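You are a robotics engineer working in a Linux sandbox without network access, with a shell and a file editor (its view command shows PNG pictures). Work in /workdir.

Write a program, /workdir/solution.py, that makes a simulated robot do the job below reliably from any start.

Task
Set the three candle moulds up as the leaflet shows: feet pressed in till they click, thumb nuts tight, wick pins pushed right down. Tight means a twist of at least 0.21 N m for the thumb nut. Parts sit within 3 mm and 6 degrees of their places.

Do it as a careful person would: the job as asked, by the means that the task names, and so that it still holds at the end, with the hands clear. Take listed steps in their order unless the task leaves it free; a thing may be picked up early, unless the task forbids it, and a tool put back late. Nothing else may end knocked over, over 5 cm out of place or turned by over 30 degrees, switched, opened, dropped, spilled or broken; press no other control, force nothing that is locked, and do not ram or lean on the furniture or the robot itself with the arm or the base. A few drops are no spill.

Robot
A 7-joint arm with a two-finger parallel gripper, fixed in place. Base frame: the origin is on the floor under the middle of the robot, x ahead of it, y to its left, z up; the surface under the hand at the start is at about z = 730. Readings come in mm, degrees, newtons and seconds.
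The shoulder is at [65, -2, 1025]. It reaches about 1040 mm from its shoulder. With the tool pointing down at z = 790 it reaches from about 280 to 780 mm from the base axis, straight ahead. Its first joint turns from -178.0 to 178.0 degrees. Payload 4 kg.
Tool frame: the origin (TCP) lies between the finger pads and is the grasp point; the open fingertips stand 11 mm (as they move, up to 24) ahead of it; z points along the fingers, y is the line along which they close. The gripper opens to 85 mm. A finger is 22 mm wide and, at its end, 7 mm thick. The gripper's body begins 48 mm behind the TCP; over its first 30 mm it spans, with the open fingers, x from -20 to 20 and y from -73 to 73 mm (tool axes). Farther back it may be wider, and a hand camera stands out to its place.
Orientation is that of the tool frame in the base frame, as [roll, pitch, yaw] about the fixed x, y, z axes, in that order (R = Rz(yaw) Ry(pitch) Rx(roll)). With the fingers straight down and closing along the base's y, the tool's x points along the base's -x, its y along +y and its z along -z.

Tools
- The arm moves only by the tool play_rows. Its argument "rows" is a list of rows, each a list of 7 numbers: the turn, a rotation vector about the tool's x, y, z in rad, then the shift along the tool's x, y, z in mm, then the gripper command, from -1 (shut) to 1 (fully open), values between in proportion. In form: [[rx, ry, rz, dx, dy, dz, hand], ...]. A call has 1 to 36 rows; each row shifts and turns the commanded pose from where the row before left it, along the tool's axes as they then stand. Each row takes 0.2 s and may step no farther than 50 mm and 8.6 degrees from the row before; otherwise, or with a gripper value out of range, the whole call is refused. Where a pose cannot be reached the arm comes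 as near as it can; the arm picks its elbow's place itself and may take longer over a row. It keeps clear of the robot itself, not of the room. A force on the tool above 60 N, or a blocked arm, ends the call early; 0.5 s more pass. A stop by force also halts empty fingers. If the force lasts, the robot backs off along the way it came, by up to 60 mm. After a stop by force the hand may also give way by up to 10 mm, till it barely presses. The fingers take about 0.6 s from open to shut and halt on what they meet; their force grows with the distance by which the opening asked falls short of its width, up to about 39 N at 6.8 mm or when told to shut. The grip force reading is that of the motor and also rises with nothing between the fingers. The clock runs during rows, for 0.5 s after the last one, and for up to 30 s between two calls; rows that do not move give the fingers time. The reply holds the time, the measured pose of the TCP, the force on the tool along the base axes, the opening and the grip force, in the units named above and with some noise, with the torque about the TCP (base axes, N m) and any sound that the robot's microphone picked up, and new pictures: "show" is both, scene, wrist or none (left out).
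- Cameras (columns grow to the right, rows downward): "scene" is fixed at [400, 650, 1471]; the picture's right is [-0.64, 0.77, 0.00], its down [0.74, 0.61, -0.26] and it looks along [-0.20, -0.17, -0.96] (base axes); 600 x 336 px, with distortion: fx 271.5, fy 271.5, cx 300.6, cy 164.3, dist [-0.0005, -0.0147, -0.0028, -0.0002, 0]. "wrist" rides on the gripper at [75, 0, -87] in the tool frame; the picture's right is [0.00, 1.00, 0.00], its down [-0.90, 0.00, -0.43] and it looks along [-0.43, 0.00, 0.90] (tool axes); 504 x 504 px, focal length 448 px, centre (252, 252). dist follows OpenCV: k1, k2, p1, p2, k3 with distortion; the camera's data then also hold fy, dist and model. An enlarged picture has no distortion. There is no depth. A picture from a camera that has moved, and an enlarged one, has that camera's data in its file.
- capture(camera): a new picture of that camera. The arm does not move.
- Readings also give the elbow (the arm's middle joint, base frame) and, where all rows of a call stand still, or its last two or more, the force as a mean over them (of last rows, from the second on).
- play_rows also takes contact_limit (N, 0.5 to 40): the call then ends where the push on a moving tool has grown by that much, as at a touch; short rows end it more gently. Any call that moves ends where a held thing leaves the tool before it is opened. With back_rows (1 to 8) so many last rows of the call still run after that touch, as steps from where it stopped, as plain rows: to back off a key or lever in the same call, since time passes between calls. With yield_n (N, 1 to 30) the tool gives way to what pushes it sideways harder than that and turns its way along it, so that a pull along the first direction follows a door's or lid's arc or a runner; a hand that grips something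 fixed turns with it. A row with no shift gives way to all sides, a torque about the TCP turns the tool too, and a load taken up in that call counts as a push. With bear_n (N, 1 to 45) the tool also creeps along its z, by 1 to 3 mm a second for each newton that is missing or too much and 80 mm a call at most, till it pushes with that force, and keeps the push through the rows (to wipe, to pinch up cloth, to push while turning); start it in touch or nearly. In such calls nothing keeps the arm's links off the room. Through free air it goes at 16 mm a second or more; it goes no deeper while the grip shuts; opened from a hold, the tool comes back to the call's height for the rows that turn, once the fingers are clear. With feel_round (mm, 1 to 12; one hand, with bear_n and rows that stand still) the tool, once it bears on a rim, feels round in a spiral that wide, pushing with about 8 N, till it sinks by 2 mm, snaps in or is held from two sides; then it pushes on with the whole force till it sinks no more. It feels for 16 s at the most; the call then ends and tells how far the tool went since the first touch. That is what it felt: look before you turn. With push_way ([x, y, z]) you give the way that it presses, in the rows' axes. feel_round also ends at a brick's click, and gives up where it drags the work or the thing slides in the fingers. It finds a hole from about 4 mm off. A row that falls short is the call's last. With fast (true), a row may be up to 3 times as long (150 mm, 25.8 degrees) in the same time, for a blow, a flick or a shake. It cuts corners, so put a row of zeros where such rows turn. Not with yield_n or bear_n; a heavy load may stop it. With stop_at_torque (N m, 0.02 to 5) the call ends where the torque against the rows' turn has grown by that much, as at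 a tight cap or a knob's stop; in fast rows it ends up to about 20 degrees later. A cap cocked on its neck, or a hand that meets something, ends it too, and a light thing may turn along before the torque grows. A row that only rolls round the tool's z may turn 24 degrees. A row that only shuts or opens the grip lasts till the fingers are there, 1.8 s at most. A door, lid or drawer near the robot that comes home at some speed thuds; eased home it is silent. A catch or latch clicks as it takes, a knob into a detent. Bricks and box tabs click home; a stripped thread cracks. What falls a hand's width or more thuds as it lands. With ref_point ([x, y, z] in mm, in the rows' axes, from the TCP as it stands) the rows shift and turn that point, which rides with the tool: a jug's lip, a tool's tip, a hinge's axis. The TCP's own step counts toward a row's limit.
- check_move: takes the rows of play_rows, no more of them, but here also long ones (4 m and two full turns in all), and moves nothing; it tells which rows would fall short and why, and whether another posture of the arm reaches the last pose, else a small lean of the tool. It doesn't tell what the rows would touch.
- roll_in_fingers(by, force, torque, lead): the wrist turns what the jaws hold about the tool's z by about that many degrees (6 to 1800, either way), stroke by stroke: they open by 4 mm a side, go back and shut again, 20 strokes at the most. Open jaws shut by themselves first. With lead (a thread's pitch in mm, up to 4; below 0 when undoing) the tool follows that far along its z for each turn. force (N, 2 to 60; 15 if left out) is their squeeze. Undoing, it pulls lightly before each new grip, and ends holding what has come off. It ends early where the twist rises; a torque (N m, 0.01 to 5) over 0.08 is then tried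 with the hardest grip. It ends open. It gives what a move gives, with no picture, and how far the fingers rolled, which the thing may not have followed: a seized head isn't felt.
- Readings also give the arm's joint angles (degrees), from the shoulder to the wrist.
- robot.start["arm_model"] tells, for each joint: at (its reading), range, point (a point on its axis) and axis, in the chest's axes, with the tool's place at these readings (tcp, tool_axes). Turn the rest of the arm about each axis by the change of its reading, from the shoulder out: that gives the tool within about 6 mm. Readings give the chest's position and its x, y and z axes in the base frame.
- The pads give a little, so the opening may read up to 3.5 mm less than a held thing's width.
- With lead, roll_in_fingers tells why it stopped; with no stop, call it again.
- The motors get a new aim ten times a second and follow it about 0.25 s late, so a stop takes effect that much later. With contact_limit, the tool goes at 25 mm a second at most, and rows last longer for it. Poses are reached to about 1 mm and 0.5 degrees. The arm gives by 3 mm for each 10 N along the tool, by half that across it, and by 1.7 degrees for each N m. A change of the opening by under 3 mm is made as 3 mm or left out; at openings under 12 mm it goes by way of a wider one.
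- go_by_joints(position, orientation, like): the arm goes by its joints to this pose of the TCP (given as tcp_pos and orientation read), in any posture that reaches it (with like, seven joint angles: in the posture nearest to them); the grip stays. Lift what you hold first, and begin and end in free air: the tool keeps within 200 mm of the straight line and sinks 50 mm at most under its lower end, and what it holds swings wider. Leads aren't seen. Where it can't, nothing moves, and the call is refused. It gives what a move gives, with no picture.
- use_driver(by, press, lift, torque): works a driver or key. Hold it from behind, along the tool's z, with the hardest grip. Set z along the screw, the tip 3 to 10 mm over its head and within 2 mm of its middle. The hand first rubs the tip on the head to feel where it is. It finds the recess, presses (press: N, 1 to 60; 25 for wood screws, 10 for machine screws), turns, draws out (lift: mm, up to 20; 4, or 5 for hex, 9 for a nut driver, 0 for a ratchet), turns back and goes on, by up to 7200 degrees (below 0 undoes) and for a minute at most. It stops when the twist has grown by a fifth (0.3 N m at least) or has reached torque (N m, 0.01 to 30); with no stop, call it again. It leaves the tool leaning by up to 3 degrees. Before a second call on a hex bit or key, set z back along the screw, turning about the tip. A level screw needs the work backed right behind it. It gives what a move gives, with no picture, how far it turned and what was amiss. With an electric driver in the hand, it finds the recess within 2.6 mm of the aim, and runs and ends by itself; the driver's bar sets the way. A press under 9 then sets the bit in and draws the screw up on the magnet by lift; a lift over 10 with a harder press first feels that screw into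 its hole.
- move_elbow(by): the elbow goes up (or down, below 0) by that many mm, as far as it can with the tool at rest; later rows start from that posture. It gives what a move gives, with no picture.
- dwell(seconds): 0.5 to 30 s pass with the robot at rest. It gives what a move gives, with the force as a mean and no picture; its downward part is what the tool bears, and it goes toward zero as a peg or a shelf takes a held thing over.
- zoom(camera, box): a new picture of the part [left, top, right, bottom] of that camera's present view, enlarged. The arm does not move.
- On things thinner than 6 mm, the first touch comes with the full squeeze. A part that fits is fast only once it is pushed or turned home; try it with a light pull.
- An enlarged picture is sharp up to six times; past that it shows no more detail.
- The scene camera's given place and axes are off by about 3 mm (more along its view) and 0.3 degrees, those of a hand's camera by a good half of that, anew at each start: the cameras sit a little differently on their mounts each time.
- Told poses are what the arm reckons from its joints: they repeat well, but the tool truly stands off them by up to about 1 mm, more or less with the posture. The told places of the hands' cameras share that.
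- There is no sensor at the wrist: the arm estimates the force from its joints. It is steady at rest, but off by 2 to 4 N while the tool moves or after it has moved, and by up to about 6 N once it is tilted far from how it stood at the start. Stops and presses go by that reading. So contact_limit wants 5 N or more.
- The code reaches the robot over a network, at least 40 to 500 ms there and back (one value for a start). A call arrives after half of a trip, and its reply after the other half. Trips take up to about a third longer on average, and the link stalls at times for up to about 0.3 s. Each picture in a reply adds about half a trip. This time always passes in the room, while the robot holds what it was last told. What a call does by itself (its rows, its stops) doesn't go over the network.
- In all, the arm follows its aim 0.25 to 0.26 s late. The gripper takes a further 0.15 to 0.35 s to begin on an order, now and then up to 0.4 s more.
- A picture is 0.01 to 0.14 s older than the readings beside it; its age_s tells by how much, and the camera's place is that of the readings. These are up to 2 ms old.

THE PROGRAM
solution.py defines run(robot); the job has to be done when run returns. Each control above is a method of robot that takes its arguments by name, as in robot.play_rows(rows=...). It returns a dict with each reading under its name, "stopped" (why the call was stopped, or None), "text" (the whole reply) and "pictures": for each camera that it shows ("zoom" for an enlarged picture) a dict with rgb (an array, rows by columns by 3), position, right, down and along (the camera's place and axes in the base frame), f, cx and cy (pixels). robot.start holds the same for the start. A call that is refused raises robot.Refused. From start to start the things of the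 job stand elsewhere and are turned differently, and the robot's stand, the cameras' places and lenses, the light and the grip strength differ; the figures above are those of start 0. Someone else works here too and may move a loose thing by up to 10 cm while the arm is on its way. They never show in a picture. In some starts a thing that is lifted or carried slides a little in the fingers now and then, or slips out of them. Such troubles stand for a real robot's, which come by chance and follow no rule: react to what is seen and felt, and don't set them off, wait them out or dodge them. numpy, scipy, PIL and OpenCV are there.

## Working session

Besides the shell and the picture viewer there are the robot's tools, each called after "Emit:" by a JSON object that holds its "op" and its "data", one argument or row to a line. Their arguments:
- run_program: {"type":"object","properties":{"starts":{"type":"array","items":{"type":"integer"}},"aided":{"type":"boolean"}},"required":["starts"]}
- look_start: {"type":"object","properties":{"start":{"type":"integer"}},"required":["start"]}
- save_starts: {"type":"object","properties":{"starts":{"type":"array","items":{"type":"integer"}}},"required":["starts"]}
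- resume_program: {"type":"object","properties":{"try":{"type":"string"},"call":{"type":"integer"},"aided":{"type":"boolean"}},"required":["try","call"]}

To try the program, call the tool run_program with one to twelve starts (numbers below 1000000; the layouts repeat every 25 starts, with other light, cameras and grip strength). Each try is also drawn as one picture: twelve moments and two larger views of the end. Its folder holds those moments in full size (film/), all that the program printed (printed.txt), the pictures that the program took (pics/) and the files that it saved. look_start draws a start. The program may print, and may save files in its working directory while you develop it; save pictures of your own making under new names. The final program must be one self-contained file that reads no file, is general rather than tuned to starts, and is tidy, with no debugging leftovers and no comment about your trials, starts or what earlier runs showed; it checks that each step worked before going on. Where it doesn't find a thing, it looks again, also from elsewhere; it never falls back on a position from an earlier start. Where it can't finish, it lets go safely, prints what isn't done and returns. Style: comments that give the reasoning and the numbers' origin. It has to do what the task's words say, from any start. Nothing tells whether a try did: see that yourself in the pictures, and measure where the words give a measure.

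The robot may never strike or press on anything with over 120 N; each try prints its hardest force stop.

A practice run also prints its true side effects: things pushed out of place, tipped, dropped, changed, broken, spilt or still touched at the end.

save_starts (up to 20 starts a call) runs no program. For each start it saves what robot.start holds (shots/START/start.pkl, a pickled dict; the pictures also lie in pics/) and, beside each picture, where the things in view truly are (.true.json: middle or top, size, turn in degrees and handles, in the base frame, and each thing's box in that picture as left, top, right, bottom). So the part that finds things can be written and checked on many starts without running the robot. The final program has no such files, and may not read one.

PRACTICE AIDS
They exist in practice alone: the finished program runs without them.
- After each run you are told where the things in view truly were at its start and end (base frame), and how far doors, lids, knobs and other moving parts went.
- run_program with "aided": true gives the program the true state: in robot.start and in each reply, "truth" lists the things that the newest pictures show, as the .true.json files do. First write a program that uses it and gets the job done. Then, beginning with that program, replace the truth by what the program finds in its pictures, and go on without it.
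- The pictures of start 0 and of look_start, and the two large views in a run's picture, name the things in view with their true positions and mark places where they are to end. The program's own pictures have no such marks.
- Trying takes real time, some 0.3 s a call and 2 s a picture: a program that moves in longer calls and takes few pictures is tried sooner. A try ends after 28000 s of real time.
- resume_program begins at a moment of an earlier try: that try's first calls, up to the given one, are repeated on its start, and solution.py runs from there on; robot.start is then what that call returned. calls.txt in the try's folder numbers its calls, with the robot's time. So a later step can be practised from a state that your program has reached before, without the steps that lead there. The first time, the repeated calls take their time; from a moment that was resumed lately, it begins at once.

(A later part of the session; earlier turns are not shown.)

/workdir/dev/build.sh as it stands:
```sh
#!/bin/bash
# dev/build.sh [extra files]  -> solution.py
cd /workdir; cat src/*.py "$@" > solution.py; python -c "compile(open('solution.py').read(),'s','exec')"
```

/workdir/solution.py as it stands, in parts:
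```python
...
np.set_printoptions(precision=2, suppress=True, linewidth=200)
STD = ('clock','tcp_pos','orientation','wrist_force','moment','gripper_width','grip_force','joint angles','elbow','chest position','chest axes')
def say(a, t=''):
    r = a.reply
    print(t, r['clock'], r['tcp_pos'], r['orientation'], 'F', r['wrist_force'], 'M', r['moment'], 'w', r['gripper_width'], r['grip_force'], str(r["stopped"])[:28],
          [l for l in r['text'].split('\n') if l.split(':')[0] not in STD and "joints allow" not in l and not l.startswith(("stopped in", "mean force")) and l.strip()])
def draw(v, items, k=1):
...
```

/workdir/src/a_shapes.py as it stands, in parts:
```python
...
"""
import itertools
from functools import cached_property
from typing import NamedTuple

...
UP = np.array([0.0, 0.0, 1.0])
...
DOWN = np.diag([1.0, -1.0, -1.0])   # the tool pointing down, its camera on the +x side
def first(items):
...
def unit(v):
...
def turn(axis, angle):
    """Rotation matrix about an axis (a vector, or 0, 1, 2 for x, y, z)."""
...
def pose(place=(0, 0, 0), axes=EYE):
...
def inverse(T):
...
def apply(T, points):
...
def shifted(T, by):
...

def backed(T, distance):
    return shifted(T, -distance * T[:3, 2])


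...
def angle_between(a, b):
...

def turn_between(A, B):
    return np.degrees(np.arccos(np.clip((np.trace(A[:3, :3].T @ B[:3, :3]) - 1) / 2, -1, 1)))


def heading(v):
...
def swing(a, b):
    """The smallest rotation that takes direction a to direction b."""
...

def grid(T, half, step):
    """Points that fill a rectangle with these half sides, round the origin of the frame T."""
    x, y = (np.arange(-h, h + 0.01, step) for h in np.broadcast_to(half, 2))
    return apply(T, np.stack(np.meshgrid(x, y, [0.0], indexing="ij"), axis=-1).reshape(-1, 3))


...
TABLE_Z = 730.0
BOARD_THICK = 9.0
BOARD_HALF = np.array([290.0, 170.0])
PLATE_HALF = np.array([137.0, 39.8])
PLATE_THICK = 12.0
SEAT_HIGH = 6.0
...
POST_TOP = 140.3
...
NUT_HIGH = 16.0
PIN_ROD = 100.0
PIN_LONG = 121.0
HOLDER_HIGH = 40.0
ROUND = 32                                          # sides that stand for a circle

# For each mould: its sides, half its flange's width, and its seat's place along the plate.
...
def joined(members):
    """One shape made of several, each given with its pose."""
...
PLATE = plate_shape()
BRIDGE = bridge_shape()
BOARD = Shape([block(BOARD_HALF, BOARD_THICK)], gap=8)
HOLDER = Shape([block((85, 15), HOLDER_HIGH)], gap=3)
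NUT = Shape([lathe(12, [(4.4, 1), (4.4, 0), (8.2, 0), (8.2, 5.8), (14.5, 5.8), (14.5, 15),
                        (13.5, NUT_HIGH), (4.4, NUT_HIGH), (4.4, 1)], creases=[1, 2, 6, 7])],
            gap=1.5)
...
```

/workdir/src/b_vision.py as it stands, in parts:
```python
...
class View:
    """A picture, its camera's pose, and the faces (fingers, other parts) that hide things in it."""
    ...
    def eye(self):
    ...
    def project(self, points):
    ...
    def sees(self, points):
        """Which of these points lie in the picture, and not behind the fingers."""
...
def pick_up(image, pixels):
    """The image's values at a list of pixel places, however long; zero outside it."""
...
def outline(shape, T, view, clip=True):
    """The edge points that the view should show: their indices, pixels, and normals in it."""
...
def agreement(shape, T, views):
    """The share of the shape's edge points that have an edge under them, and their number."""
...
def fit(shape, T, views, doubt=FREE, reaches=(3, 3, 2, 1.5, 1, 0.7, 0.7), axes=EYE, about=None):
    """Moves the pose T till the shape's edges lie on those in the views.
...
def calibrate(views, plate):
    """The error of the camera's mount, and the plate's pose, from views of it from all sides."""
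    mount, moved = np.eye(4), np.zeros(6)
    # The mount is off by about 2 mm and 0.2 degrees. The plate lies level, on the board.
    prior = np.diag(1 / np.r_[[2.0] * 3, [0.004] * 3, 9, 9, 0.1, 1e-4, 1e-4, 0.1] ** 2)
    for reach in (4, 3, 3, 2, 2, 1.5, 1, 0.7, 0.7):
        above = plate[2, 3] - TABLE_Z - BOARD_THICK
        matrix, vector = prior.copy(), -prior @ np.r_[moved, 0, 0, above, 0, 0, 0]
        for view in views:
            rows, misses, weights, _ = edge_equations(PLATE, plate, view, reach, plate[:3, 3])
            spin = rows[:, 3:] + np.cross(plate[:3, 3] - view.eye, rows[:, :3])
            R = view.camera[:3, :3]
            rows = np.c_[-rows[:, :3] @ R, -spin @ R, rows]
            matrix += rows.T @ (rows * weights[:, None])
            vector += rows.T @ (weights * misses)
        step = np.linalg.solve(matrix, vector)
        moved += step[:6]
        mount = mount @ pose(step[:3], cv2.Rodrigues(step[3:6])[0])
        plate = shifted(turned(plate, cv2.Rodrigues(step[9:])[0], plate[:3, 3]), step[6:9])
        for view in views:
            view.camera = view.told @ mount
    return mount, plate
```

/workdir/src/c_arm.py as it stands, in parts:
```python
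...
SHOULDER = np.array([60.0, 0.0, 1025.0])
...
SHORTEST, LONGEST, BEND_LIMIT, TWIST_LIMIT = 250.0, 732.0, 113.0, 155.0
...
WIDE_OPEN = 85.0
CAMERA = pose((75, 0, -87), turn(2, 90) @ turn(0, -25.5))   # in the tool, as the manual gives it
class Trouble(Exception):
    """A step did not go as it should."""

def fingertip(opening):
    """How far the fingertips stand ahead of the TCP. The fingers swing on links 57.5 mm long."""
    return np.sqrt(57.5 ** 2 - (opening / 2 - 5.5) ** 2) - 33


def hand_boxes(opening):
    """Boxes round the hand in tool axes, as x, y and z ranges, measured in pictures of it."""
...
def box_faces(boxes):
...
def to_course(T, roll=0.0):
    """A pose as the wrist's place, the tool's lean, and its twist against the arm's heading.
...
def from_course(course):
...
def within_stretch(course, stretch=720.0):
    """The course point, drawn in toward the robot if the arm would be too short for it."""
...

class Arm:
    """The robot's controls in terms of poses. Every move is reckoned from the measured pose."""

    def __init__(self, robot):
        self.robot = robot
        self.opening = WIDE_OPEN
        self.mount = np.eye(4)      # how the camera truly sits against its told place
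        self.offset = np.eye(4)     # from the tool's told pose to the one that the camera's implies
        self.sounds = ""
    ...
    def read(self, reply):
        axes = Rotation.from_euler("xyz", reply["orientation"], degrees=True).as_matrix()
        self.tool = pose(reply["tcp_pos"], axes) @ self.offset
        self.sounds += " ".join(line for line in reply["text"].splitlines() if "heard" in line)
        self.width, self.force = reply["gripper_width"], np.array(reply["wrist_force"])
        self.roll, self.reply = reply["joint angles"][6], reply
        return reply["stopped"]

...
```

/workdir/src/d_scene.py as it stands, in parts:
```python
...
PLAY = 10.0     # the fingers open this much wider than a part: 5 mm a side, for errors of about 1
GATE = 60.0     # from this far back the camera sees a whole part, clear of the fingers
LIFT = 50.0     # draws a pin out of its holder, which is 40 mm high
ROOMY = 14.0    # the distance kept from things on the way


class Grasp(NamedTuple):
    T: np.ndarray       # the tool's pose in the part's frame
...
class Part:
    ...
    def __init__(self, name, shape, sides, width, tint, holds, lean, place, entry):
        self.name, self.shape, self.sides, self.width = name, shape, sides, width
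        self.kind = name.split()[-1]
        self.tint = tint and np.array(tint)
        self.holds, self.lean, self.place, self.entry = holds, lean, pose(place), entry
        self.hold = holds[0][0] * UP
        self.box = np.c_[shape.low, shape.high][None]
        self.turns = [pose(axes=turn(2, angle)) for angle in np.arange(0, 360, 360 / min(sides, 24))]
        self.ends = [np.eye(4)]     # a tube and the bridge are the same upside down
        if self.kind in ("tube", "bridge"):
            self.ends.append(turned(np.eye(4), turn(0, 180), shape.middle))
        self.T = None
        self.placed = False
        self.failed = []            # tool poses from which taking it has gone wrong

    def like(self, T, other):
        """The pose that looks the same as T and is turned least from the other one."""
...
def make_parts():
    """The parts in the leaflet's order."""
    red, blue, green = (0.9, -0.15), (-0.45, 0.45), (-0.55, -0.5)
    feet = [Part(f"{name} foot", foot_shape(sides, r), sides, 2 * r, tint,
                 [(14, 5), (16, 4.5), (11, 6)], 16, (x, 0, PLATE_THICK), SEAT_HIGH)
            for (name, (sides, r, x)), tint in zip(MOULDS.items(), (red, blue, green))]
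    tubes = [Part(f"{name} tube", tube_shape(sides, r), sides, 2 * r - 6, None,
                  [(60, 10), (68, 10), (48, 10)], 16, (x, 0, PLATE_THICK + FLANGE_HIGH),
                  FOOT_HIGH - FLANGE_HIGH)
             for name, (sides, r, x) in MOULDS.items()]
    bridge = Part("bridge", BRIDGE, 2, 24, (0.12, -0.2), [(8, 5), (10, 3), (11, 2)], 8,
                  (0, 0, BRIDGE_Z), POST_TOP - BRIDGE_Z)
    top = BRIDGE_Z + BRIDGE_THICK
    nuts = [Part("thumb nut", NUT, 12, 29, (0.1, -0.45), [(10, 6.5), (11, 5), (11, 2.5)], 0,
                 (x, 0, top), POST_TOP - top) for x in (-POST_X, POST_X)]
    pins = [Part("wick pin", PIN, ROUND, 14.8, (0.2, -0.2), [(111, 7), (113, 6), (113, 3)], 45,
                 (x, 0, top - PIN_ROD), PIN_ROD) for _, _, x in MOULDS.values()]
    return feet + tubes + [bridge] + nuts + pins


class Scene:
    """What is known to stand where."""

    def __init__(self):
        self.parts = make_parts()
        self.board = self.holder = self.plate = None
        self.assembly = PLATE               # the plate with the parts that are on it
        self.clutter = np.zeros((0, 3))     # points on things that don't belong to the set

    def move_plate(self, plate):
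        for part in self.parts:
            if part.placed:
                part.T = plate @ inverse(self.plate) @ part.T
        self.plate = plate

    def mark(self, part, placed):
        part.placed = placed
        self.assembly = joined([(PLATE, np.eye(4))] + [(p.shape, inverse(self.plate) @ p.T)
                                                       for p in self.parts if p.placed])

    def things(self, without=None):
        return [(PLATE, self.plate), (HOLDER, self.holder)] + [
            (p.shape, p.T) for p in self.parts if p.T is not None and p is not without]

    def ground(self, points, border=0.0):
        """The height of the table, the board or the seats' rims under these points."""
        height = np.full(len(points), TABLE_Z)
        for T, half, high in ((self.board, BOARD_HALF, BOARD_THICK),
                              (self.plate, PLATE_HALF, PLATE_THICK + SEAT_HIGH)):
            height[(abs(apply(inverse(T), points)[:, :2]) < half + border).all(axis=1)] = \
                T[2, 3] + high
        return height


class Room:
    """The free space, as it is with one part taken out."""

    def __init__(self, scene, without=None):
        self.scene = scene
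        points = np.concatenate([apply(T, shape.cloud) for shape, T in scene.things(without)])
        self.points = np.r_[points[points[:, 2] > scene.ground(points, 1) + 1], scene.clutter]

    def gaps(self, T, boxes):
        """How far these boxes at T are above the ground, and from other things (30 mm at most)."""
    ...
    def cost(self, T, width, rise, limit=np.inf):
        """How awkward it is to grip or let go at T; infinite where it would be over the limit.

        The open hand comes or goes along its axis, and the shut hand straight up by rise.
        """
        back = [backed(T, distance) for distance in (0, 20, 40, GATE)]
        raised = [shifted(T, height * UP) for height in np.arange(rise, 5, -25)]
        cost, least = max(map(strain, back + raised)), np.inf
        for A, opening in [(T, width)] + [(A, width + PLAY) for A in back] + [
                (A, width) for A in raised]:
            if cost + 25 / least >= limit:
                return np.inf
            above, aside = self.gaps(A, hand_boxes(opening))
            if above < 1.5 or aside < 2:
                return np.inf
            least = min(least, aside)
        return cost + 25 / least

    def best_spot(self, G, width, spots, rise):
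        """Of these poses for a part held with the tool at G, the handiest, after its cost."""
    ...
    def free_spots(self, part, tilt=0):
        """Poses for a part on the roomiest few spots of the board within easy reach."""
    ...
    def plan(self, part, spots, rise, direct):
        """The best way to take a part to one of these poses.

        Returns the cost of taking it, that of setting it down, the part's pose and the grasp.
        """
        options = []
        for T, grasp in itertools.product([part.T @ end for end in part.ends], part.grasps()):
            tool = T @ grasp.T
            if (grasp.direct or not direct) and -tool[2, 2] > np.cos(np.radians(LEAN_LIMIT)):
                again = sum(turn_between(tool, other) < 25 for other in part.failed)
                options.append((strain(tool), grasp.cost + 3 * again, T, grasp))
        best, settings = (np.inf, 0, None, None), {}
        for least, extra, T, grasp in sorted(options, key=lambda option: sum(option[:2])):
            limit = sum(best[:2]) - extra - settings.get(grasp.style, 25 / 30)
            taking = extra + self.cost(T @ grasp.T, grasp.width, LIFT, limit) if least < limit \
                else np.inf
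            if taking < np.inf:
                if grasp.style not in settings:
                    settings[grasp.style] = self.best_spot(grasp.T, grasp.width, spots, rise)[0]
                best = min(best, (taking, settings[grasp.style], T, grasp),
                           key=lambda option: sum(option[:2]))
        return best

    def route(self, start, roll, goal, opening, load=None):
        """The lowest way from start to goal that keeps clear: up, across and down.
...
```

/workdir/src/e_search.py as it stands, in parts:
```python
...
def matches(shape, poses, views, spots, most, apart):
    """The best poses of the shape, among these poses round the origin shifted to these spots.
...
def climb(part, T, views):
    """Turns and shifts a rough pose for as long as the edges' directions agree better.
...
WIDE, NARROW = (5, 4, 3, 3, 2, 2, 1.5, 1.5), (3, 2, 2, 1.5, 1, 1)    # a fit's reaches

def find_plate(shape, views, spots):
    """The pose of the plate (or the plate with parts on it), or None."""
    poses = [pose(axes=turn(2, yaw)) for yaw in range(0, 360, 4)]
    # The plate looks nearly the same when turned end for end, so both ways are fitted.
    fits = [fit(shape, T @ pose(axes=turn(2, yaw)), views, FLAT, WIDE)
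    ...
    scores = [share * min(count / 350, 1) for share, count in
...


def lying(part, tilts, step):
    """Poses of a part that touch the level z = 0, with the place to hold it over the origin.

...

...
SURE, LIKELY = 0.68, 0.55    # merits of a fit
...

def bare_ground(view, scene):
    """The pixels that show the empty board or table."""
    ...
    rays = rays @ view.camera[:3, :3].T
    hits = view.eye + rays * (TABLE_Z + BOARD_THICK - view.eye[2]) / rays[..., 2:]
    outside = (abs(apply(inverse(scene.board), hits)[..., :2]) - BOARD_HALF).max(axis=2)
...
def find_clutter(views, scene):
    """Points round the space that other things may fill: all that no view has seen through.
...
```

```bash
cd /workdir && python - <<'E'
s=open('src/d_scene.py').read()
a=s.index('class Scene:'); b=s.index('class Room:')
s=s[:a]+'''class Scene:
    """What is known to stand where."""

    def __init__(self):
        self.parts = make_parts()
        self.board = self.holder = self.plate = None
        self.grey = self.table_tint = None  # the tints of board and table, in this camera and light
        self.assembly = PLATE               # the plate with the parts that are on it
        self.clutter = np.zeros((0, 3))     # points on things that don't belong to the set

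    def of_kind(self, kind):
        return [part for part in self.parts if part.kind == kind]

    def move_plate(self, plate):
        for part in self.parts:
            if part.placed:
                part.T = plate @ inverse(self.plate) @ part.T
        self.plate = plate

    def mark(self, part, placed):
        part.placed = placed
        self.assembly = joined([(PLATE, np.eye(4))] + [(p.shape, inverse(self.plate) @ p.T)
                                                       for p in self.parts if p.placed])

    def places(self, part):
        return [self.plate @ part.place @ spin for spin in part.turns]

    def things(self, without=None):
        things = [(PLATE, self.plate), (HOLDER, self.holder)]
        things += [(part.shape, part.T) for part in self.parts if part is not without]
        return [(shape, T) for shape, T in things if T is not None]

    def faces(self, without=None):
        return np.concatenate([apply(T, shape.faces) for shape, T in self.things(without)])

    def ground(self, points, border=0.0):
        """The height of the table, the board or the seats' rims under these points."""
        height = np.full(len(points), TABLE_Z)
        for T, half, high in ((self.board, BOARD_HALF, BOARD_THICK),
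                              (self.plate, PLATE_HALF, PLATE_THICK + SEAT_HIGH)):
            if T is not None:
                over = (abs(apply(inverse(T), points)[:, :2]) < half + border).all(axis=1)
                height[over] = T[2, 3] + high
        return height


'''+s[b:]
s=s.replace('''        points = np.concatenate([apply(T, shape.cloud) for shape, T in scene.things(without)])
        self.points = np.r_[points[points[:, 2] > scene.ground(points, 1) + 1], scene.clutter]
''','''        points = np.concatenate([apply(T, shape.cloud) for shape, T in scene.things(without)]
                                + [scene.clutter])
        self.points = points[points[:, 2] > scene.ground(points, 1) + 1]
''')
s=s.replace("[(10, 6.5), (11, 5), (11, 2.5)], 0,","[(10, 6.5), (11, 5), (11, 2.5)], 8,")
s=s.replace('''            limit = sum(best[:2]) - extra - settings.get(grasp.style, 25 / 30)
            taking = extra + self.cost(T @ grasp.T, grasp.width, LIFT, limit) if least < limit \\
                else np.inf
            if taking < np.inf:
''','''            setting = settings.get(grasp.style, 25 / 30)
            if least + extra + setting + 25 / 30 >= sum(best[:2]):
                continue
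            taking = extra + self.cost(T @ grasp.T, grasp.width, LIFT,
                                       sum(best[:2]) - extra - setting)
            if taking < np.inf:
''')
s=s.replace("360 / min(sides, 24))]","360 / min(sides, 16))]")
open('src/d_scene.py','w').write(s)

s=open('src/c_arm.py').read()
a=s.index('class Arm:')
s=s[:a]+'''def overview(point):
    """The tool's pose from which the camera looks down on a point, 430 mm away and above all things.

    The point shows a little above the picture's middle, clear of the fingers. The camera looks
    straight down at 550 mm from the shoulder, and inward or outward elsewhere, as the arm allows.
    """
    out = point[:2] - SHOULDER[:2]
    pitch = np.clip(25.5 + (np.linalg.norm(out) - 550) / 25, 12, 42)
    R = turn(2, heading(out)) @ DOWN @ turn(1, pitch)
    T = pose(np.r_[point[:2], TABLE_Z + 30] - R @ apply(CAMERA, [0, -40, 430]), R)
    return from_course(within_stretch(to_course(T)))


class Arm:
    """The robot's controls in terms of poses. Every move is reckoned from the measured pose."""

    def __init__(self, robot):
        self.robot = robot
        self.opening = WIDE_OPEN
        self.mount = np.eye(4)      # how the camera truly sits against its told place
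        self.offset = np.eye(4)     # from the tool's told pose to the one that the camera's implies
        self.sounds = []
        self.read(robot.start)

    def read(self, reply):
        axes = Rotation.from_euler("xyz", reply["orientation"], degrees=True).as_matrix()
        self.tool = pose(reply["tcp_pos"], axes) @ self.offset
        self.sounds += re.findall("snap|click|pop|thud|crack", str(reply.get("heard")))
        self.width, self.roll = reply["gripper_width"], reply["joint angles"][6]
        self.stopped = reply["stopped"]
        return self.stopped

    def follow(self, poses, **options):
        """Plays a row to each pose. Returns why the arm stopped early, if it did."""
        rows = []
        for A, B in itertools.pairwise([self.tool] + poses):
            step = inverse(A) @ B
            rows.append([*map(float, Rotation.from_matrix(step[:3, :3]).as_rotvec()),
                         *map(float, step[:3, 3]), float(self.opening / WIDE_OPEN * 2 - 1)])
        for start in range(0, len(rows), 36):
            if self.read(self.robot.play_rows(rows=rows[start:start + 36], **options)):
                break
        return self.stopped

    def line(self, goal, step=20.0, **options):
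        """Moves straight to a nearby pose, this many mm a row."""
        shift = goal[:3, 3] - self.tool[:3, 3]
        spin = Rotation.from_matrix(goal[:3, :3] @ self.tool[:3, :3].T).as_rotvec()
        count = int(max(np.linalg.norm(shift) / step, np.degrees(np.linalg.norm(spin)) / 6)) + 1
        poses = [pose(self.tool[:3, 3] + shift * t, cv2.Rodrigues(spin * t)[0] @ self.tool[:3, :3])
                 for t in np.arange(1, count + 1) / count]
        return self.follow(poses, **options)

    def shift(self, by, **options):
        return self.line(shifted(self.tool, by), **options)

    def glide(self, goal, heights):
        """Comes down on a pose through these heights above it.

        The joints' friction leaves each move about 0.5 mm off, partly by chance. Making up only
        part of the miss in each step evens that out, where making up all of it would swing.
        """
        self.line(shifted(goal, heights[0] * UP))
        for height in heights[1:]:
            self.shift((goal[:3, 3] - self.tool[:3, 3]) * [0.6, 0.6, 1] + height * UP)

    def grip(self, opening):
        self.opening = float(np.clip(opening, 0, WIDE_OPEN))
        self.follow([self.tool])

    def roll_fingers(self, **options):
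        """Turns a nut. Returns why that ended, and leaves the fingers open."""
        why = self.read(self.robot.roll_in_fingers(lead=THREAD_LEAD, **options))
        self.grip(NUT.high[0] * 2 + PLAY)
        return why or ""

    def look(self, at=None):
        """A view from the hand's camera, or one enlarged four times round this point."""
        if at is None:
            picture = self.robot.capture(camera="wrist")["pictures"]["wrist"]
        else:
            x, y, z = apply(inverse(self.tool @ CAMERA), at)
            corner = np.clip(np.array([x, y]) / z * 448 + 252 - 63, 0, 504 - 126).astype(int)
            box = [*corner.tolist(), *(corner + 126).tolist()]
            picture = self.robot.zoom(camera="wrist", box=box)["pictures"]["zoom"]
        view = View(picture)
        view.camera = view.told @ self.mount
        # The told poses of tool and camera differ by up to 1 mm, by the posture. Things are
        # measured from the camera's, so the tool's is brought into line with that.
        if at is None:
            tool = view.told @ inverse(CAMERA)
            self.offset, self.tool = self.offset @ inverse(self.tool) @ tool, tool
        view.hand = view.cover = apply(self.tool, box_faces(hand_boxes(self.width)[:8]))
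        return view
'''
open('src/c_arm.py','w').write(s)
s=open('src/a_shapes.py').read()
s=s.replace("import itertools\n","import itertools\nimport re\n").replace("PIN_ROD = 100.0","THREAD_LEAD = 1.25                                  # the posts are M8\nPIN_ROD = 100.0")
s=s.replace("def turn_between(",'''def distance(A, B):
    return np.linalg.norm(A[:3, 3] - B[:3, 3])


def turn_between(''').replace("def backed(T, distance):\n    return shifted(T, -distance * T[:3, 2])","def backed(T, by):\n    return shifted(T, -by * T[:3, 2])")
s=s.replace("def grid(",'''def levelled(T, z):
    return pose([*T[:2, 3], z], turn(2, heading(T[:3, 0])))


def grid(''')
s=s.replace("BOARD_HALF =","BOARD_Z = TABLE_Z + BOARD_THICK\nBOARD_HALF =",1)
open('src/a_shapes.py','w').write(s)
s=open('src/d_scene.py').read()
s=s.replace("[backed(T, distance) for distance in (0, 20, 40, GATE)]","[backed(T, by) for by in (0, 20, 40, GATE)]")
open('src/d_scene.py','w').write(s)
s=open('src/e_search.py').read()
a=s.index('def find_plate('); b=s.index('def lying(')
s=s[:a]+'''def find_flat(shape, views, spots, yaws):
    """Looks for the plate or the board on these spots. Returns the best fit's merit, and its pose."""
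    poses = [pose(axes=turn(2, yaw)) for yaw in yaws]
    found = [(0, None)]
    for T in matches(shape, poses, views, spots, 3, 20):
        for yaw in (0, 180):    # end for end they look nearly the same, so both ways are fitted
            A = fit(shape, T @ pose(axes=turn(2, yaw)), views, (8, 8, 3, 0.01, 0.01, 15), WIDE)
            share, count = agreement(shape, A, views)
            found.append((share * min(count / 350, 1), levelled(A, T[2, 3])))
    return max(found, key=first)


'''+s[b:]
s=s.replace("TABLE_Z + BOARD_THICK - view.eye[2]","BOARD_Z - view.eye[2]")
s=s.replace('''def bare_ground(''','''def usual_tint(views, points):
    return np.median(np.concatenate([pick_up(view.tint, view.project(points))[view.sees(points)]
                                     for view in views]), axis=0)


def bare_ground(''')
open('src/e_search.py','w').write(s)
s=open('src/b_vision.py').read()
s=s.replace("plate[2, 3] - TABLE_Z - BOARD_THICK","plate[2, 3] - BOARD_Z")
open('src/b_vision.py','w').write(s)
E
cat > src/f_job.py <<'E'


# ------------------------------------------------------------------------------------------------
# The job
# ------------------------------------------------------------------------------------------------

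TIGHT = 0.35    # N m. The task asks for 0.21; the twist reads to about 0.1, and the pads slip at 0.5


class Job:
    def __init__(self, robot):
        self.arm, self.scene = Arm(robot), Scene()
        self.held = self.in_hand = None     # the part in the fingers, and its pose in the tool
        self.done = []                      # what has been finished and checked

    # Moving and looking -------------------------------------------------------------------------

    def check(self):
        """Raises Trouble if the last move was stopped, or has lost the part."""
        if self.held and self.arm.width < self.held.width - 6:
            raise Trouble(f"the {self.held.name} slipped out")
        if self.arm.stopped:
            raise Trouble(self.arm.stopped)

    def travel(self, goal):
        arm = self.arm
        load = self.held and (self.in_hand, self.held.box)
        arm.follow(Room(self.scene, self.held).route(arm.tool, arm.roll, goal, arm.width, load))
        self.check()
        if distance(arm.tool, goal) > 10 or turn_between(arm.tool, goal) > 5:
            raise Trouble("the arm fell short")

    def look_down(self, point):
        self.travel(overview(point))
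        return self.arm.look()

    def look_twice(self, point):
        """Two views from above, 170 mm apart, so that they tell heights as well."""
        aside = 85 * unit(np.cross(UP, point - SHOULDER))
        return [self.look_down(point + way * aside) for way in (-1, 1)]

    def behind_others(self, views, part):
        """The views, told what may hide this part in them."""
        for view in views:
            view.cover = np.r_[view.hand, self.scene.faces(part)]
        return views

    # Finding things -----------------------------------------------------------------------------

    def find_plate(self, leads):
        """Looks at these points in turn till the plate shows, then makes sure from right above."""
        scene = self.scene
        for point in leads:
            for needed, half in ((0.38, 230), (0.6, 40)):
                views = [self.look_down(point)]
                merit, plate = find_flat(scene.assembly, views, grid(pose([*point[:2], BOARD_Z]),
                                                                    half, 6), range(0, 180, 4))
                if merit < needed:
                    break
                point = plate[:3, 3]
            else:
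                return scene.move_plate(plate)
        raise Trouble("the base plate is not to be seen")

    def survey(self):
        """Views of the board and 130 mm round it, in which each spot shows at least twice."""
        path = [(x, -150) for x in (-300, -100, 110, 320)] + [(x, 140) for x in (320, 110, -100, -300)]
        return [self.look_down(apply(self.scene.plate, [x, y, 0])) for x, y in path]

    def take_stock(self):
        """Finds the plate, the board, every part and the other things, and calibrates the camera."""
        arm, scene = self.arm, self.scene
        arm.shift(max(1070 - arm.tool[2, 3], 0) * UP)       # the leaflet's top is at 1000
        ahead = heading(arm.tool[:3, 3] - SHOULDER)
        self.find_plate([SHOULDER + turn(2, angle) @ [570, 0, 0] for angle in
                         sorted(range(-90, 120, 26), key=lambda angle: abs(angle - ahead))])
        views = self.survey()
        middle, close = scene.plate[:3, 3], []
        for twist in (135, 45, -45, -135):      # the fingertips pass 25 mm over the posts
            self.travel(pose(middle + (POST_TOP + 36) * UP,
                             turn(2, heading(middle - SHOULDER) + twist) @ DOWN))
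            close.append(arm.look())
        plate = fit(PLATE, scene.plate, views + close, (8, 8, 3, 0.01, 0.01, 5))
        arm.mount, plate = calibrate(views + close, plate)
        scene.plate = levelled(plate, BOARD_Z)

        yaw = heading(plate[:3, 0])
        merit, board = find_flat(BOARD, views, grid(levelled(plate, TABLE_Z), 110, 5),
                                 yaw + np.arange(-12, 12.1, 1))
        if merit < 0.4:
            raise Trouble("the board is not to be seen")
        if board[:3, 1] @ (middle - SHOULDER) < 0:      # the holder is on the far side
            board = board @ pose(axes=turn(2, 180))
        scene.board, scene.holder = board, board @ pose(HOLDER_PLACE)
        points = grid(board, BOARD_HALF + 30, 10)
        scene.grey = usual_tint(views, points[scene.ground(points, -8) > TABLE_Z])
        scene.table_tint = usual_tint(views, points[scene.ground(points, 8) == TABLE_Z])
        self.find_parts(scene.parts, views)
        scene.clutter = find_clutter(views, scene)

    def find_parts(self, parts, views):
        """Finds these parts in a survey. The plain ones come first, and then can't mislead."""
        scene, unsure = self.scene, []
        spots = grid(scene.board @ pose([0, 40, 0]), BOARD_HALF + [160, 95], 4)
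        for part in sorted(parts, key=lambda part: (part.tint is None, -part.sides)):
            fits = find_part(part, self.behind_others(views, part), scene, spots)
            if fits and fits[0][0] >= SURE:
                part.T = fits[0][1]
            else:
                unsure.append((part, [apply(T, part.hold) for _, T in fits]))
        for part, leads in unsure:
            others = cKDTree(scene.faces().mean(axis=1))
            leads = [point for i, point in enumerate(leads) if others.query(point)[0] > 22
                     and all(np.linalg.norm(point - earlier) > 50 for earlier in leads[:i])]
            self.find_near(part, leads[:4], 50)

    def find_near(self, part, points, half):
        """Takes a closer look round each of these points, till the part is found for sure."""
        best = LIKELY, None
        for point in points:
            views = self.behind_others(self.look_twice(point), part)
            best = max([best] + find_part(part, views, self.scene, grid(pose(point), half, 4)),
                       key=first)
            if best[0] >= SURE:
                break
        part.T = best[1]

    def find_again(self, part, point):
        """A part has been moved, has slipped, or wasn't where it seemed to be."""
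        part.T = None
        if point is not None:
            self.find_near(part, [point], 140)
        if part.T is None:
            self.find_parts([part], self.survey())
        if part.T is None:
            raise Trouble(f"the {part.name} is not to be seen")

    def measure_plate(self, views):
        """The plate is loose and creeps when it is touched, so it is measured before each use."""
        scene = self.scene
        plate = fit(scene.assembly, scene.plate, views, (3, 3, 0.5, 0.01, 0.01, 2))
        if agreement(scene.assembly, plate, views)[0] < 0.45:
            raise PlateMoved("the base plate has moved")
        # A slight error in the camera's height is kept in the pose, as it holds for the parts too.
        scene.move_plate(levelled(plate, np.clip(plate[2, 3], BOARD_Z - 1.5, BOARD_Z + 1.5)))

    def measure_held(self, views):
        """A part turns to the pads as they shut, and may slide between them on the way."""
        arm, part = self.arm, self.held
        doubt = (3, 0.5, 3, 1, 5, 0.01 if part.sides == ROUND else 3)
        fits = []
        for rough in (False, True):
            T = arm.tool @ self.in_hand
            if rough:
                T = climb(part, T, views[:1])
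            T = fit(part.shape, T, views, doubt, axes=arm.tool[:3, :3], about=part.hold)
            fits.append((agreement(part.shape, T, views)[0] - 0.05 * rough, T))
            if fits[0][0] > 0.75:
                break
        merit, T = max(fits, key=first)
        if merit < 0.4:
            raise Trouble(f"the {part.name} doesn't show in the fingers")
        self.in_hand = inverse(arm.tool) @ part.like(T, arm.tool @ self.in_hand)
        for view in views:
            view.cover = np.r_[view.hand, apply(T, part.shape.faces)]

    # Taking and setting down --------------------------------------------------------------------

    def choose(self, part):
        """A grasp for the part, and the poses to stand it in first, if that is better or needed."""
        room = Room(self.scene, part)
        taking, setting, T, grasp = room.plan(part, self.scene.places(part), part.entry + 20, True)
        spots = None
        if part.kind != "pin" and taking + setting > USUAL_COST[part.kind] + 5:
            # A part that is upside down can't be stood up in one go, and goes onto its side first.
            for tilt in (0, 90):
                free = room.free_spots(part, tilt)
                staged = room.plan(part, free, 20, False)
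                if staged[0] + USUAL_COST[part.kind] + 4 < taking + setting and staged[1] < np.inf:
                    T, grasp, spots = *staged[2:], free
                if spots or taking + setting < np.inf:
                    break
        if grasp is None or not spots and setting == np.inf:
            raise Trouble(f"there is no room to take the {part.name}")
        part.T = T
        return grasp, spots

    def take(self, part):
        """Picks a part up. Returns the poses to stand it in, or None if it can go to its place."""
        arm, scene = self.arm, self.scene
        for _ in range(4):
            grasp, spots = self.choose(part)
            part.failed.append(part.T @ grasp.T)
            arm.grip(grasp.width + PLAY)
            self.travel(backed(part.T @ grasp.T, GATE))
            merit, T = measure(part, part.T, self.behind_others([arm.look()], part), scene)
            if merit < 0.5:
                self.find_again(part, apply(part.T, part.hold))
                continue
            part.T = part.like(T, part.T)
            goal = part.T @ grasp.T
            if (distance(backed(goal, GATE), arm.tool) < 15
                    and Room(scene, part).cost(goal, grasp.width, LIFT) < np.inf):
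                break
            part.failed.pop()
        else:
            raise Trouble(f"the {part.name} can't be made out")
        for by in (35, 22):
            arm.line(backed(goal, by))
        arm.line(goal, contact_limit=10)
        self.check()
        arm.shift((goal[:3, 3] - arm.tool[:3, 3]) * 0.7)
        arm.grip(0)
        if not -4.5 < arm.width - grasp.width < 3 and not -4.5 < arm.width - part.width < 3:
            raise Trouble(f"the fingers didn't get the {part.name}")
        self.held, self.in_hand = part, inverse(grasp.T)
        arm.shift(LIFT * UP, step=10)
        self.check()
        part.failed.pop()
        return spots

    def hover(self, spots, rise):
        """Carries the held part to this height over the handiest of these poses, and returns that."""
        G = inverse(self.in_hand)
        room = Room(self.scene, self.held)
        spot = room.best_spot(G, self.arm.width, spots, rise - 12)[1]
        if spot is None:
            raise Trouble(f"there is no room to set the {self.held.name} down")
        self.travel(from_course(within_stretch(to_course(shifted(spot, rise * UP) @ G), LONGEST - 4)))
        return spot

    def let_go(self):
        arm, part = self.arm, self.held
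        part.T, self.held = arm.tool @ self.in_hand, None
        arm.grip(max(arm.width, part.width) + PLAY)
        arm.line(backed(arm.tool, GATE))

    def stand_up(self, spots):
        """Sets the held part down on the board."""
        arm = self.arm
        spot = self.hover(spots, 32)
        self.measure_held([arm.look()])
        arm.line(shifted(spot, 5 * UP) @ inverse(self.in_hand))
        self.check()
        arm.shift(-9 * UP, step=2, contact_limit=5)
        self.let_go()

    # Fitting parts ------------------------------------------------------------------------------

    def sight(self):
        """Measures the held part and its place in one picture, so that the camera's errors cancel.

        Returns the frame in which the place is given. A pin's hole is small, and is in the bridge,
        which has play on the posts; so it is measured itself, in an enlarged picture as well.
        """
        arm, scene = self.arm, self.scene
        views = [arm.look()]
        if self.held.kind == "pin":
            views.append(arm.look(apply(arm.tool @ self.in_hand, -4 * UP)))
        self.measure_held(views)
        self.measure_plate(views[:1])
        if self.held.kind != "pin":
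            return scene.plate
        bridge, = scene.of_kind("bridge")
        bridge.T = fit(BRIDGE, bridge.T, views, (1, 1, 0.3, 0.01, 0.01, 1))
        return bridge.T @ inverse(bridge.place)

    def put_in(self, part):
        """Lowers the held part into its place, as far as it goes with a light push, and lets go."""
        arm, scene = self.arm, self.scene
        place = inverse(scene.plate) @ self.hover(scene.places(part), part.entry + 32)
        rest = {"foot": 1.0, "nut": 6.8}.get(part.kind, 0.0)   # before the click, and the thread
        for attempt in range(4):
            for heights in ((24, 18, 13), (10, 7, 4.5, 2)):
                goal = self.sight() @ place @ inverse(self.in_hand)
                arm.glide(shifted(goal, part.entry * UP), heights)
                self.check()
            # The arm gives by 3 mm for each 10 N, so the moves aim well below the place.
            for limit in (6, 14):
                arm.shift((goal[2, 3] - arm.tool[2, 3] - 10) * UP, step=2, contact_limit=limit)
                height = arm.tool[2, 3] - goal[2, 3]
                if not rest + 1.5 < height < part.entry - 2.5:
                    break
            if height < rest + 2 and arm.width > part.width - 6:
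                return self.let_go()
            arm.shift((part.entry + 30 - height) * UP, step=10)
            self.check()
        raise Trouble(f"the {part.name} doesn't go in")

    def inspect(self, part):
        """Measures a part on the plate from where the hand is. Returns its height over its place."""
        scene = self.scene
        scene.mark(part, False)
        view = self.arm.look()
        view.cover = np.r_[view.hand, apply(part.T, part.shape.faces)]
        self.measure_plate([view])
        place = part.like(scene.plate @ part.place, part.T)
        doubt = (1, 1, 3, 2, 2, 0.01 if part.sides == ROUND else 8)
        T = fit(part.shape, pose([*place[:2, 3], part.T[2, 3]], part.T[:3, :3]),
                self.behind_others([view], part), doubt)
        off = apply(inverse(place) @ T, part.hold) - part.hold
        if (agreement(part.shape, T, [view])[0] < 0.45 or np.hypot(*off[:2]) > 2.5
                or angle_between(T[:3, 2], UP) > 5 or off[2] > (9 if part.kind == "nut" else 3)):
            raise Trouble(f"the {part.name} doesn't sit in its place")
        part.T = levelled(T, place[2, 3] + (max(off[2], 0) if part.kind == "nut" else 0))
        scene.mark(part, True)
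        return off[2]

    def press(self, part, opening, forces):
        """Presses on a part's top with the fingertips, harder each time, till it clicks."""
        arm, top = self.arm, part.shape.high[2]
        arm.grip(opening)
        G = pose((top + fingertip(opening)) * UP, DOWN)
        spots = [part.T @ spin for spin in part.turns]
        spot = Room(self.scene, part).best_spot(G, max(opening - PLAY, 0), spots, 10)[1]
        if spot is None:
            raise Trouble(f"there is no room to press the {part.name}")
        self.travel(shifted(spot @ G, 22 * UP))
        arm.glide(spot @ G, (14, 9, 5))
        heard = len(arm.sounds)
        for force in forces:
            arm.shift(-(10 + force) * UP, step=2, contact_limit=force)
            if "snap" in arm.sounds[heard:]:
                break
        arm.line(shifted(spot @ G, 50 * UP))
        arm.grip(part.width + PLAY)

    def install(self, part):
        """One try at getting a part from where it lies into its place."""
        arm = self.arm
        for _ in range(4):
            spots = self.take(part)
            if spots is None:
                break
            self.stand_up(spots)
        else:
            raise Trouble(f"the {part.name} doesn't stand up")
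        self.heard = len(arm.sounds)
        self.put_in(part)
        self.inspect(part)

    def seat(self, part):
        """Presses a foot in till it clicks, or a pin right down, or runs a nut down its thread."""
        arm = self.arm
        if part.kind == "foot":
            # It clicks at about 20 N. The fingertips stand on its top ring, 12 mm from its axis.
            for _ in range(3):
                if arm.sounds[self.heard:].count("snap"):
                    return
                self.press(part, 24, (15, 25, 33))
                self.inspect(part)
            raise Trouble(f"the {part.name} doesn't click")
        if part.kind == "pin" and self.inspect(part) > 0.6:
            self.press(part, 0, (15,))
            if self.inspect(part) > 1.5:
                raise Trouble("the wick pin doesn't go right down")
        if part.kind == "nut":
            self.run_down(part)

    # The thumb nuts -----------------------------------------------------------------------------

    def over_nut(self, nut):
        """Brings the open hand upright over a nut on its post. Returns the gap under the nut."""
        arm = self.arm
        twist = heading(nut.T[:3, 3] - SHOULDER)
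        goal = pose(nut.T[:3, 3] + (6.5 + fingertip(nut.width) + 20) * UP, turn(2, twist) @ DOWN)
        arm.grip(nut.width + PLAY + 6)
        if np.linalg.norm((goal - arm.tool)[:2, 3]) < 5:
            arm.shift(goal[:3, 3] - arm.tool[:3, 3])
        self.travel(goal)
        return self.inspect(nut)

    def turn_nut(self, nut, **options):
        """Turns the nut under the hand. The fingertips stay 6.5 mm above its underside."""
        arm = self.arm
        middle = apply(self.scene.plate @ nut.place, [0, 0, 0])
        middle[2] = nut.T[2, 3] + 6.5 + fingertip(nut.width)
        arm.glide(pose(middle, turn(2, heading(arm.tool[:3, 0])) @ DOWN), (14, 9, 4, 0))
        self.check()
        before = arm.tool[2, 3]
        why = arm.roll_fingers(**options)
        nut.T = shifted(nut.T, (arm.tool[2, 3] - before) * UP)
        return "twist" in why

    def run_down(self, nut):
        """Runs a nut down to 0.8 mm over the bridge, which is twice what the gap is measured to."""
        for _ in range(8):
            gap = self.over_nut(nut)
            if gap < 1.15:
                return
            self.turn_nut(nut, by=min((gap - 0.8) / THREAD_LEAD * 360, 750), torque=0.08)
        raise Trouble("the thumb nut doesn't run down its thread")

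    def tighten(self):
        """Tightens both nuts evenly.

        The bridge is a lever on the outer tubes: a nut that is run down alone lifts the far end
        eight times as much, and loads one tube's edge. So each nut is first run down to a light
        touch, the first is eased off again to let the bridge lie flat, and only then are they
        tightened by turns, till neither gives any more.
        """
        one, other = self.scene.of_kind("nut")[::-1]

        def turned_to(nut, torque):
            for _ in range(3):
                self.over_nut(nut)
                if self.turn_nut(nut, by=450, torque=torque):
                    return
            raise Trouble("a thumb nut doesn't get tight")

        turned_to(one, 0.05)
        self.over_nut(one)
        self.turn_nut(one, by=-70)
        for nut, torque in ((other, 0.05), (one, 0.2), (other, TIGHT), (one, TIGHT), (other, TIGHT)):
            turned_to(nut, torque)
        self.over_nut(other)

    # The whole ----------------------------------------------------------------------------------

    def recover(self, part, trouble):
        """Gets the hand free and empty after a mishap, and finds out where things are now."""
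        arm, scene = self.arm, self.scene
        print(f"Trouble: {trouble}")
        where = None if part.T is None else apply(part.T, part.hold)
        if self.held and arm.width < part.width - 6:
            self.held, where = None, arm.tool[:3, 3]
        if not self.held:
            arm.grip(max(arm.width, part.width) + PLAY)
            if arm.tool[2, 3] < 950:
                arm.line(backed(arm.tool, 40))
        if isinstance(trouble, PlateMoved):
            self.find_plate([scene.plate[:3, 3]] * 2)
        if self.held and part.kind != "pin":
            self.stand_up(Room(scene, part).free_spots(part))
        elif not self.held and not part.placed:
            self.find_again(part, where)

    def attend_to(self, part, step):
        """Does a step, and tries again after mishaps."""
        trouble = None
        for _ in range(7):
            try:
                if trouble:
                    self.recover(part, trouble)
                return step()
            except (Trouble, self.arm.robot.Refused) as new:
                trouble = new
        raise Trouble(str(trouble))

    def finish(self, part):
        if part.T is None:
            self.find_again(part, None)
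        if self.held:
            self.put_in(part)
            self.inspect(part)
        elif not part.placed:
            self.install(part)
        self.seat(part)

    def work(self):
        scene = self.scene
        self.take_stock()
        for part in scene.parts:
            self.attend_to(part, lambda: self.finish(part))
            print(f"The {part.name} is in place.")
            if part is scene.of_kind("nut")[-1]:
                self.attend_to(part, self.tighten)
                print("The thumb nuts are tight.")
        self.look_down(scene.plate[:3, 3])


def run(robot):
    job = Job(robot)
    job.work()
E
python - <<'E'
s=open('/workdir/src/c_arm.py').read()
s=s.replace('''def fingertip(''','''class PlateMoved(Trouble):
    """The base plate isn't where it was."""


def fingertip(''')
open('/workdir/src/c_arm.py','w').write(s)
s=open('/workdir/src/d_scene.py').read()
s=s.replace("ROOMY = 14.0    # the distance kept from things on the way\n","""ROOMY = 14.0    # the distance kept from things on the way
# What a plan costs at best (see Room.cost): the fingertips always come close to what a part goes on.
USUAL_COST = {"foot": 4, "tube": 3, "bridge": 10, "nut": 6}
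""")
open('/workdir/src/d_scene.py','w').write(s)
s=open('/workdir/src/a_shapes.py').read()
s=s.replace("HOLDER_HIGH = 40.0\n","HOLDER_HIGH = 40.0\nHOLDER_PLACE = (0, 134, BOARD_THICK)                # the pins' holder is fixed to the board\n")
open('/workdir/src/a_shapes.py','w').write(s)
E
cat > dev/hooks.py <<'E'


# ---- dev hooks ----
import pickle, time, traceback
np.set_printoptions(precision=2, suppress=True, linewidth=200)
STD = ('clock','tcp_pos','orientation','wrist_force','moment','gripper_width','grip_force','joint angles','elbow','chest position','chest axes')
def draw(v, items, k=1):
    im = cv2.resize(v.rgb, None, fx=k, fy=k, interpolation=cv2.INTER_CUBIC)
    for sh, T in items:
        for p in outline(sh, T, v)[1]:
            cv2.circle(im, tuple(np.round(((p + .5) * k - .5) * 16).astype(int)), 10, (255, 0, 255), -1, cv2.LINE_AA, 4)
    return im
_n = [0]; _J = [None]; _T0 = time.time()
def show(tag, v, items=()):
    _n[0] += 1
    cv2.imwrite(f'v{_n[0]:03d}_{tag}.jpg', draw(v, items)[..., ::-1]); return f'[v{_n[0]}]'
def ps(T):
    return None if T is None else f"{T[:3,3].round(1)} y{heading(T[:3,0]):.1f} t{angle_between(T[:3,2],UP):.1f}"
def log(*a):
    r = _J[0].arm.robot
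    with open('log.txt', 'a') as f: print(f'{r.n:4d} {r.t:6.0f}', *a, file=f)
class Spy:
    def __init__(s, robot): s.r = robot; s.start = robot.start; s.Refused = robot.Refused; s.n = 0; s.t = 0; s.truth = {}
    def __getattr__(s, name):
        def call(**kw):
            r = getattr(s.r, name)(**kw); s.n += 1; s.t = r.get('clock', s.t)
            extra = [l[:150] for l in r['text'].split('\n') if l.split(':')[0] not in STD and "joints allow" not in l and not l.startswith(("mean force", "picture", "truth")) and l.strip()]
            if 'tcp_pos' in r and (extra or name == 'roll_in_fingers'):
                log('     *', name, {k: (round(v, 2) if isinstance(v, float) else v) for k, v in kw.items() if k != 'rows'}, r['tcp_pos'], 'F', r['wrist_force'], 'w', r['gripper_width'], extra)
            if 'tcp_pos' in r:
                with open('arm.txt', 'a') as f: print(s.n, name, len(kw.get('rows', [])), r['clock'], r['tcp_pos'], r['orientation'], r['wrist_force'], r['moment'], r['gripper_width'], r['joint angles'], r['stopped'], file=f)
            return r
        return call
def _wrap(cls, name, after=None, before=None):
    old = getattr(cls, name)
    def new(self, *a, **k):
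        if before: before(self, *a)
        r = old(self, *a, **k)
        if after: after(self, r, *a)
        return r
    setattr(cls, name, new)
_V = []
def _looked(arm, v, *a):
    _V.append(v); del _V[:-2]
_wrap(Arm, 'look', _looked)
_measure, _find_part, _find_flat = measure, find_part, find_flat
_in = [0]
def measure(part, T, views, scene):
    m, A = _measure(part, T, views, scene)
    if not _in[0]: log('  gate', part.name, round(m, 2), 'moved', (apply(A, part.hold) - apply(T, part.hold)).round(1), 'tilt', round(angle_between(A[:3, 2], UP), 1), show('gate', views[0], [(part.shape, A)]))
    return m, A
def find_part(part, views, scene, spots):
    _in[0] = 1; t = time.time(); F = _find_part(part, views, scene, spots); _in[0] = 0
    log('  find', part.name, len(views), [(round(float(m), 2), apply(T, part.shape.middle).round().astype(int).tolist(), round(angle_between(T[:3, 2], UP))) for m, T in F[:1 if F and F[0][0] > SURE else 4]], f'{time.time()-t:.0f}s', [show('near', v, [(part.shape, F[0][1])] if F else []) for v in views] if len(views) < 3 else '')
    return F
def find_flat(shape, views, spots, yaws):
    m, T = _find_flat(shape, views, spots, yaws); log('  flat', round(m, 2), ps(T)); return m, T
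def _dump(j, tag):
    sc = j.scene
    pickle.dump(dict(n=j.arm.robot.n, mount=j.arm.mount, offset=j.arm.offset, opening=j.arm.opening, sounds=j.arm.sounds, plate=sc.plate, board=sc.board, grey=sc.grey, table_tint=sc.table_tint, clutter=sc.clutter.astype(np.float32), parts=[(p.T, p.placed) for p in sc.parts], done=j.done), open(f'state_{j.arm.robot.n:04d}_{tag}.pkl', 'wb'))
def _saved(j, views):
    pickle.dump([(v.rgb, v.f, v.centre, v.told, v.hand) for v in views], open(f'views_{j.arm.robot.n:04d}.pkl', 'wb'))
_wrap(Job, 'survey', _saved)
_wrap(Job, 'take_stock', lambda j, r: log('stock', 'mount', j.arm.mount[:3, 3], ps(j.scene.plate), len(j.scene.clutter)))
_wrap(Job, 'attend_to', None, lambda j, p, s: (_dump(j, p.kind), log('==', p.name, ps(p.T), f'real {time.time()-_T0:.0f}s')))
_wrap(Job, 'choose', lambda j, r, p: log('  grasp', tuple(map(float, r[0].style)), 'staged' if r[1] else 'direct', 'lean', round(angle_between((p.T @ r[0].T)[:3, 2], -UP))))
_wrap(Job, 'take', lambda j, r, p: log('  took', j.arm.width))
_wrap(Job, 'recover', None, lambda j, p, t: log('!! TROUBLE', repr(t), ' < '.join(f'{f.name}:{f.lineno}' for f in traceback.extract_tb(t.__traceback__)[::-1] if f.name != 'new')))
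_mh = Job.measure_held
def _held(j, views):
    was = j.in_hand
    try: _mh(j, views)
    finally:
        T = j.arm.tool @ j.in_hand; covers = [v.cover for v in views]
        for v in views: v.cover = v.hand
        log('  held', np.round(agreement(j.held.shape, T, views), 2), 'slid', (apply(j.in_hand, j.held.hold) - apply(was, j.held.hold)).round(1), round(turn_between(was, j.in_hand), 1), [show('held', v, [(j.held.shape, T)]) for v in views])
        for v, c in zip(views, covers): v.cover = c
Job.measure_held = _held
_mp = Job.measure_plate
def _plate(j, views):
    was = j.scene.plate
    try: _mp(j, views)
    finally:
        a = agreement(j.scene.assembly, j.scene.plate, views)
        if a[0] < .62 or distance(was, j.scene.plate) > 1.2: log('  plate', np.round(a, 2), 'moved', (j.scene.plate - was)[:3, 3].round(1), show('plate', views[0], [(j.scene.assembly, j.scene.plate)]))
Job.measure_plate = _plate
_ins = Job.inspect
def _inspect(j, p):
    r = None
    try:
        r = _ins(j, p); return r
    finally: log('  inspect', r if r is None else round(r, 2), np.round(agreement(p.shape, p.T, _V[-1:]), 2), ps(inverse(j.scene.plate @ p.place) @ p.T), show('inspect', _V[-1], [(p.shape, p.T)]))
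Job.inspect = _inspect
_wrap(Arm, 'glide', lambda a, r, g, h: h[-1] < 3 and log('  glide miss', (a.tool - g)[:3, 3].round(2), round(turn_between(a.tool, g), 2)))
_init = Job.__init__
def _new(j, robot):
    _J[0] = j; _init(j, Spy(robot))
Job.__init__ = _new
E
dev/build.sh dev/hooks.py && python -c "
import solution" && echo ok
```

```text
ok
```

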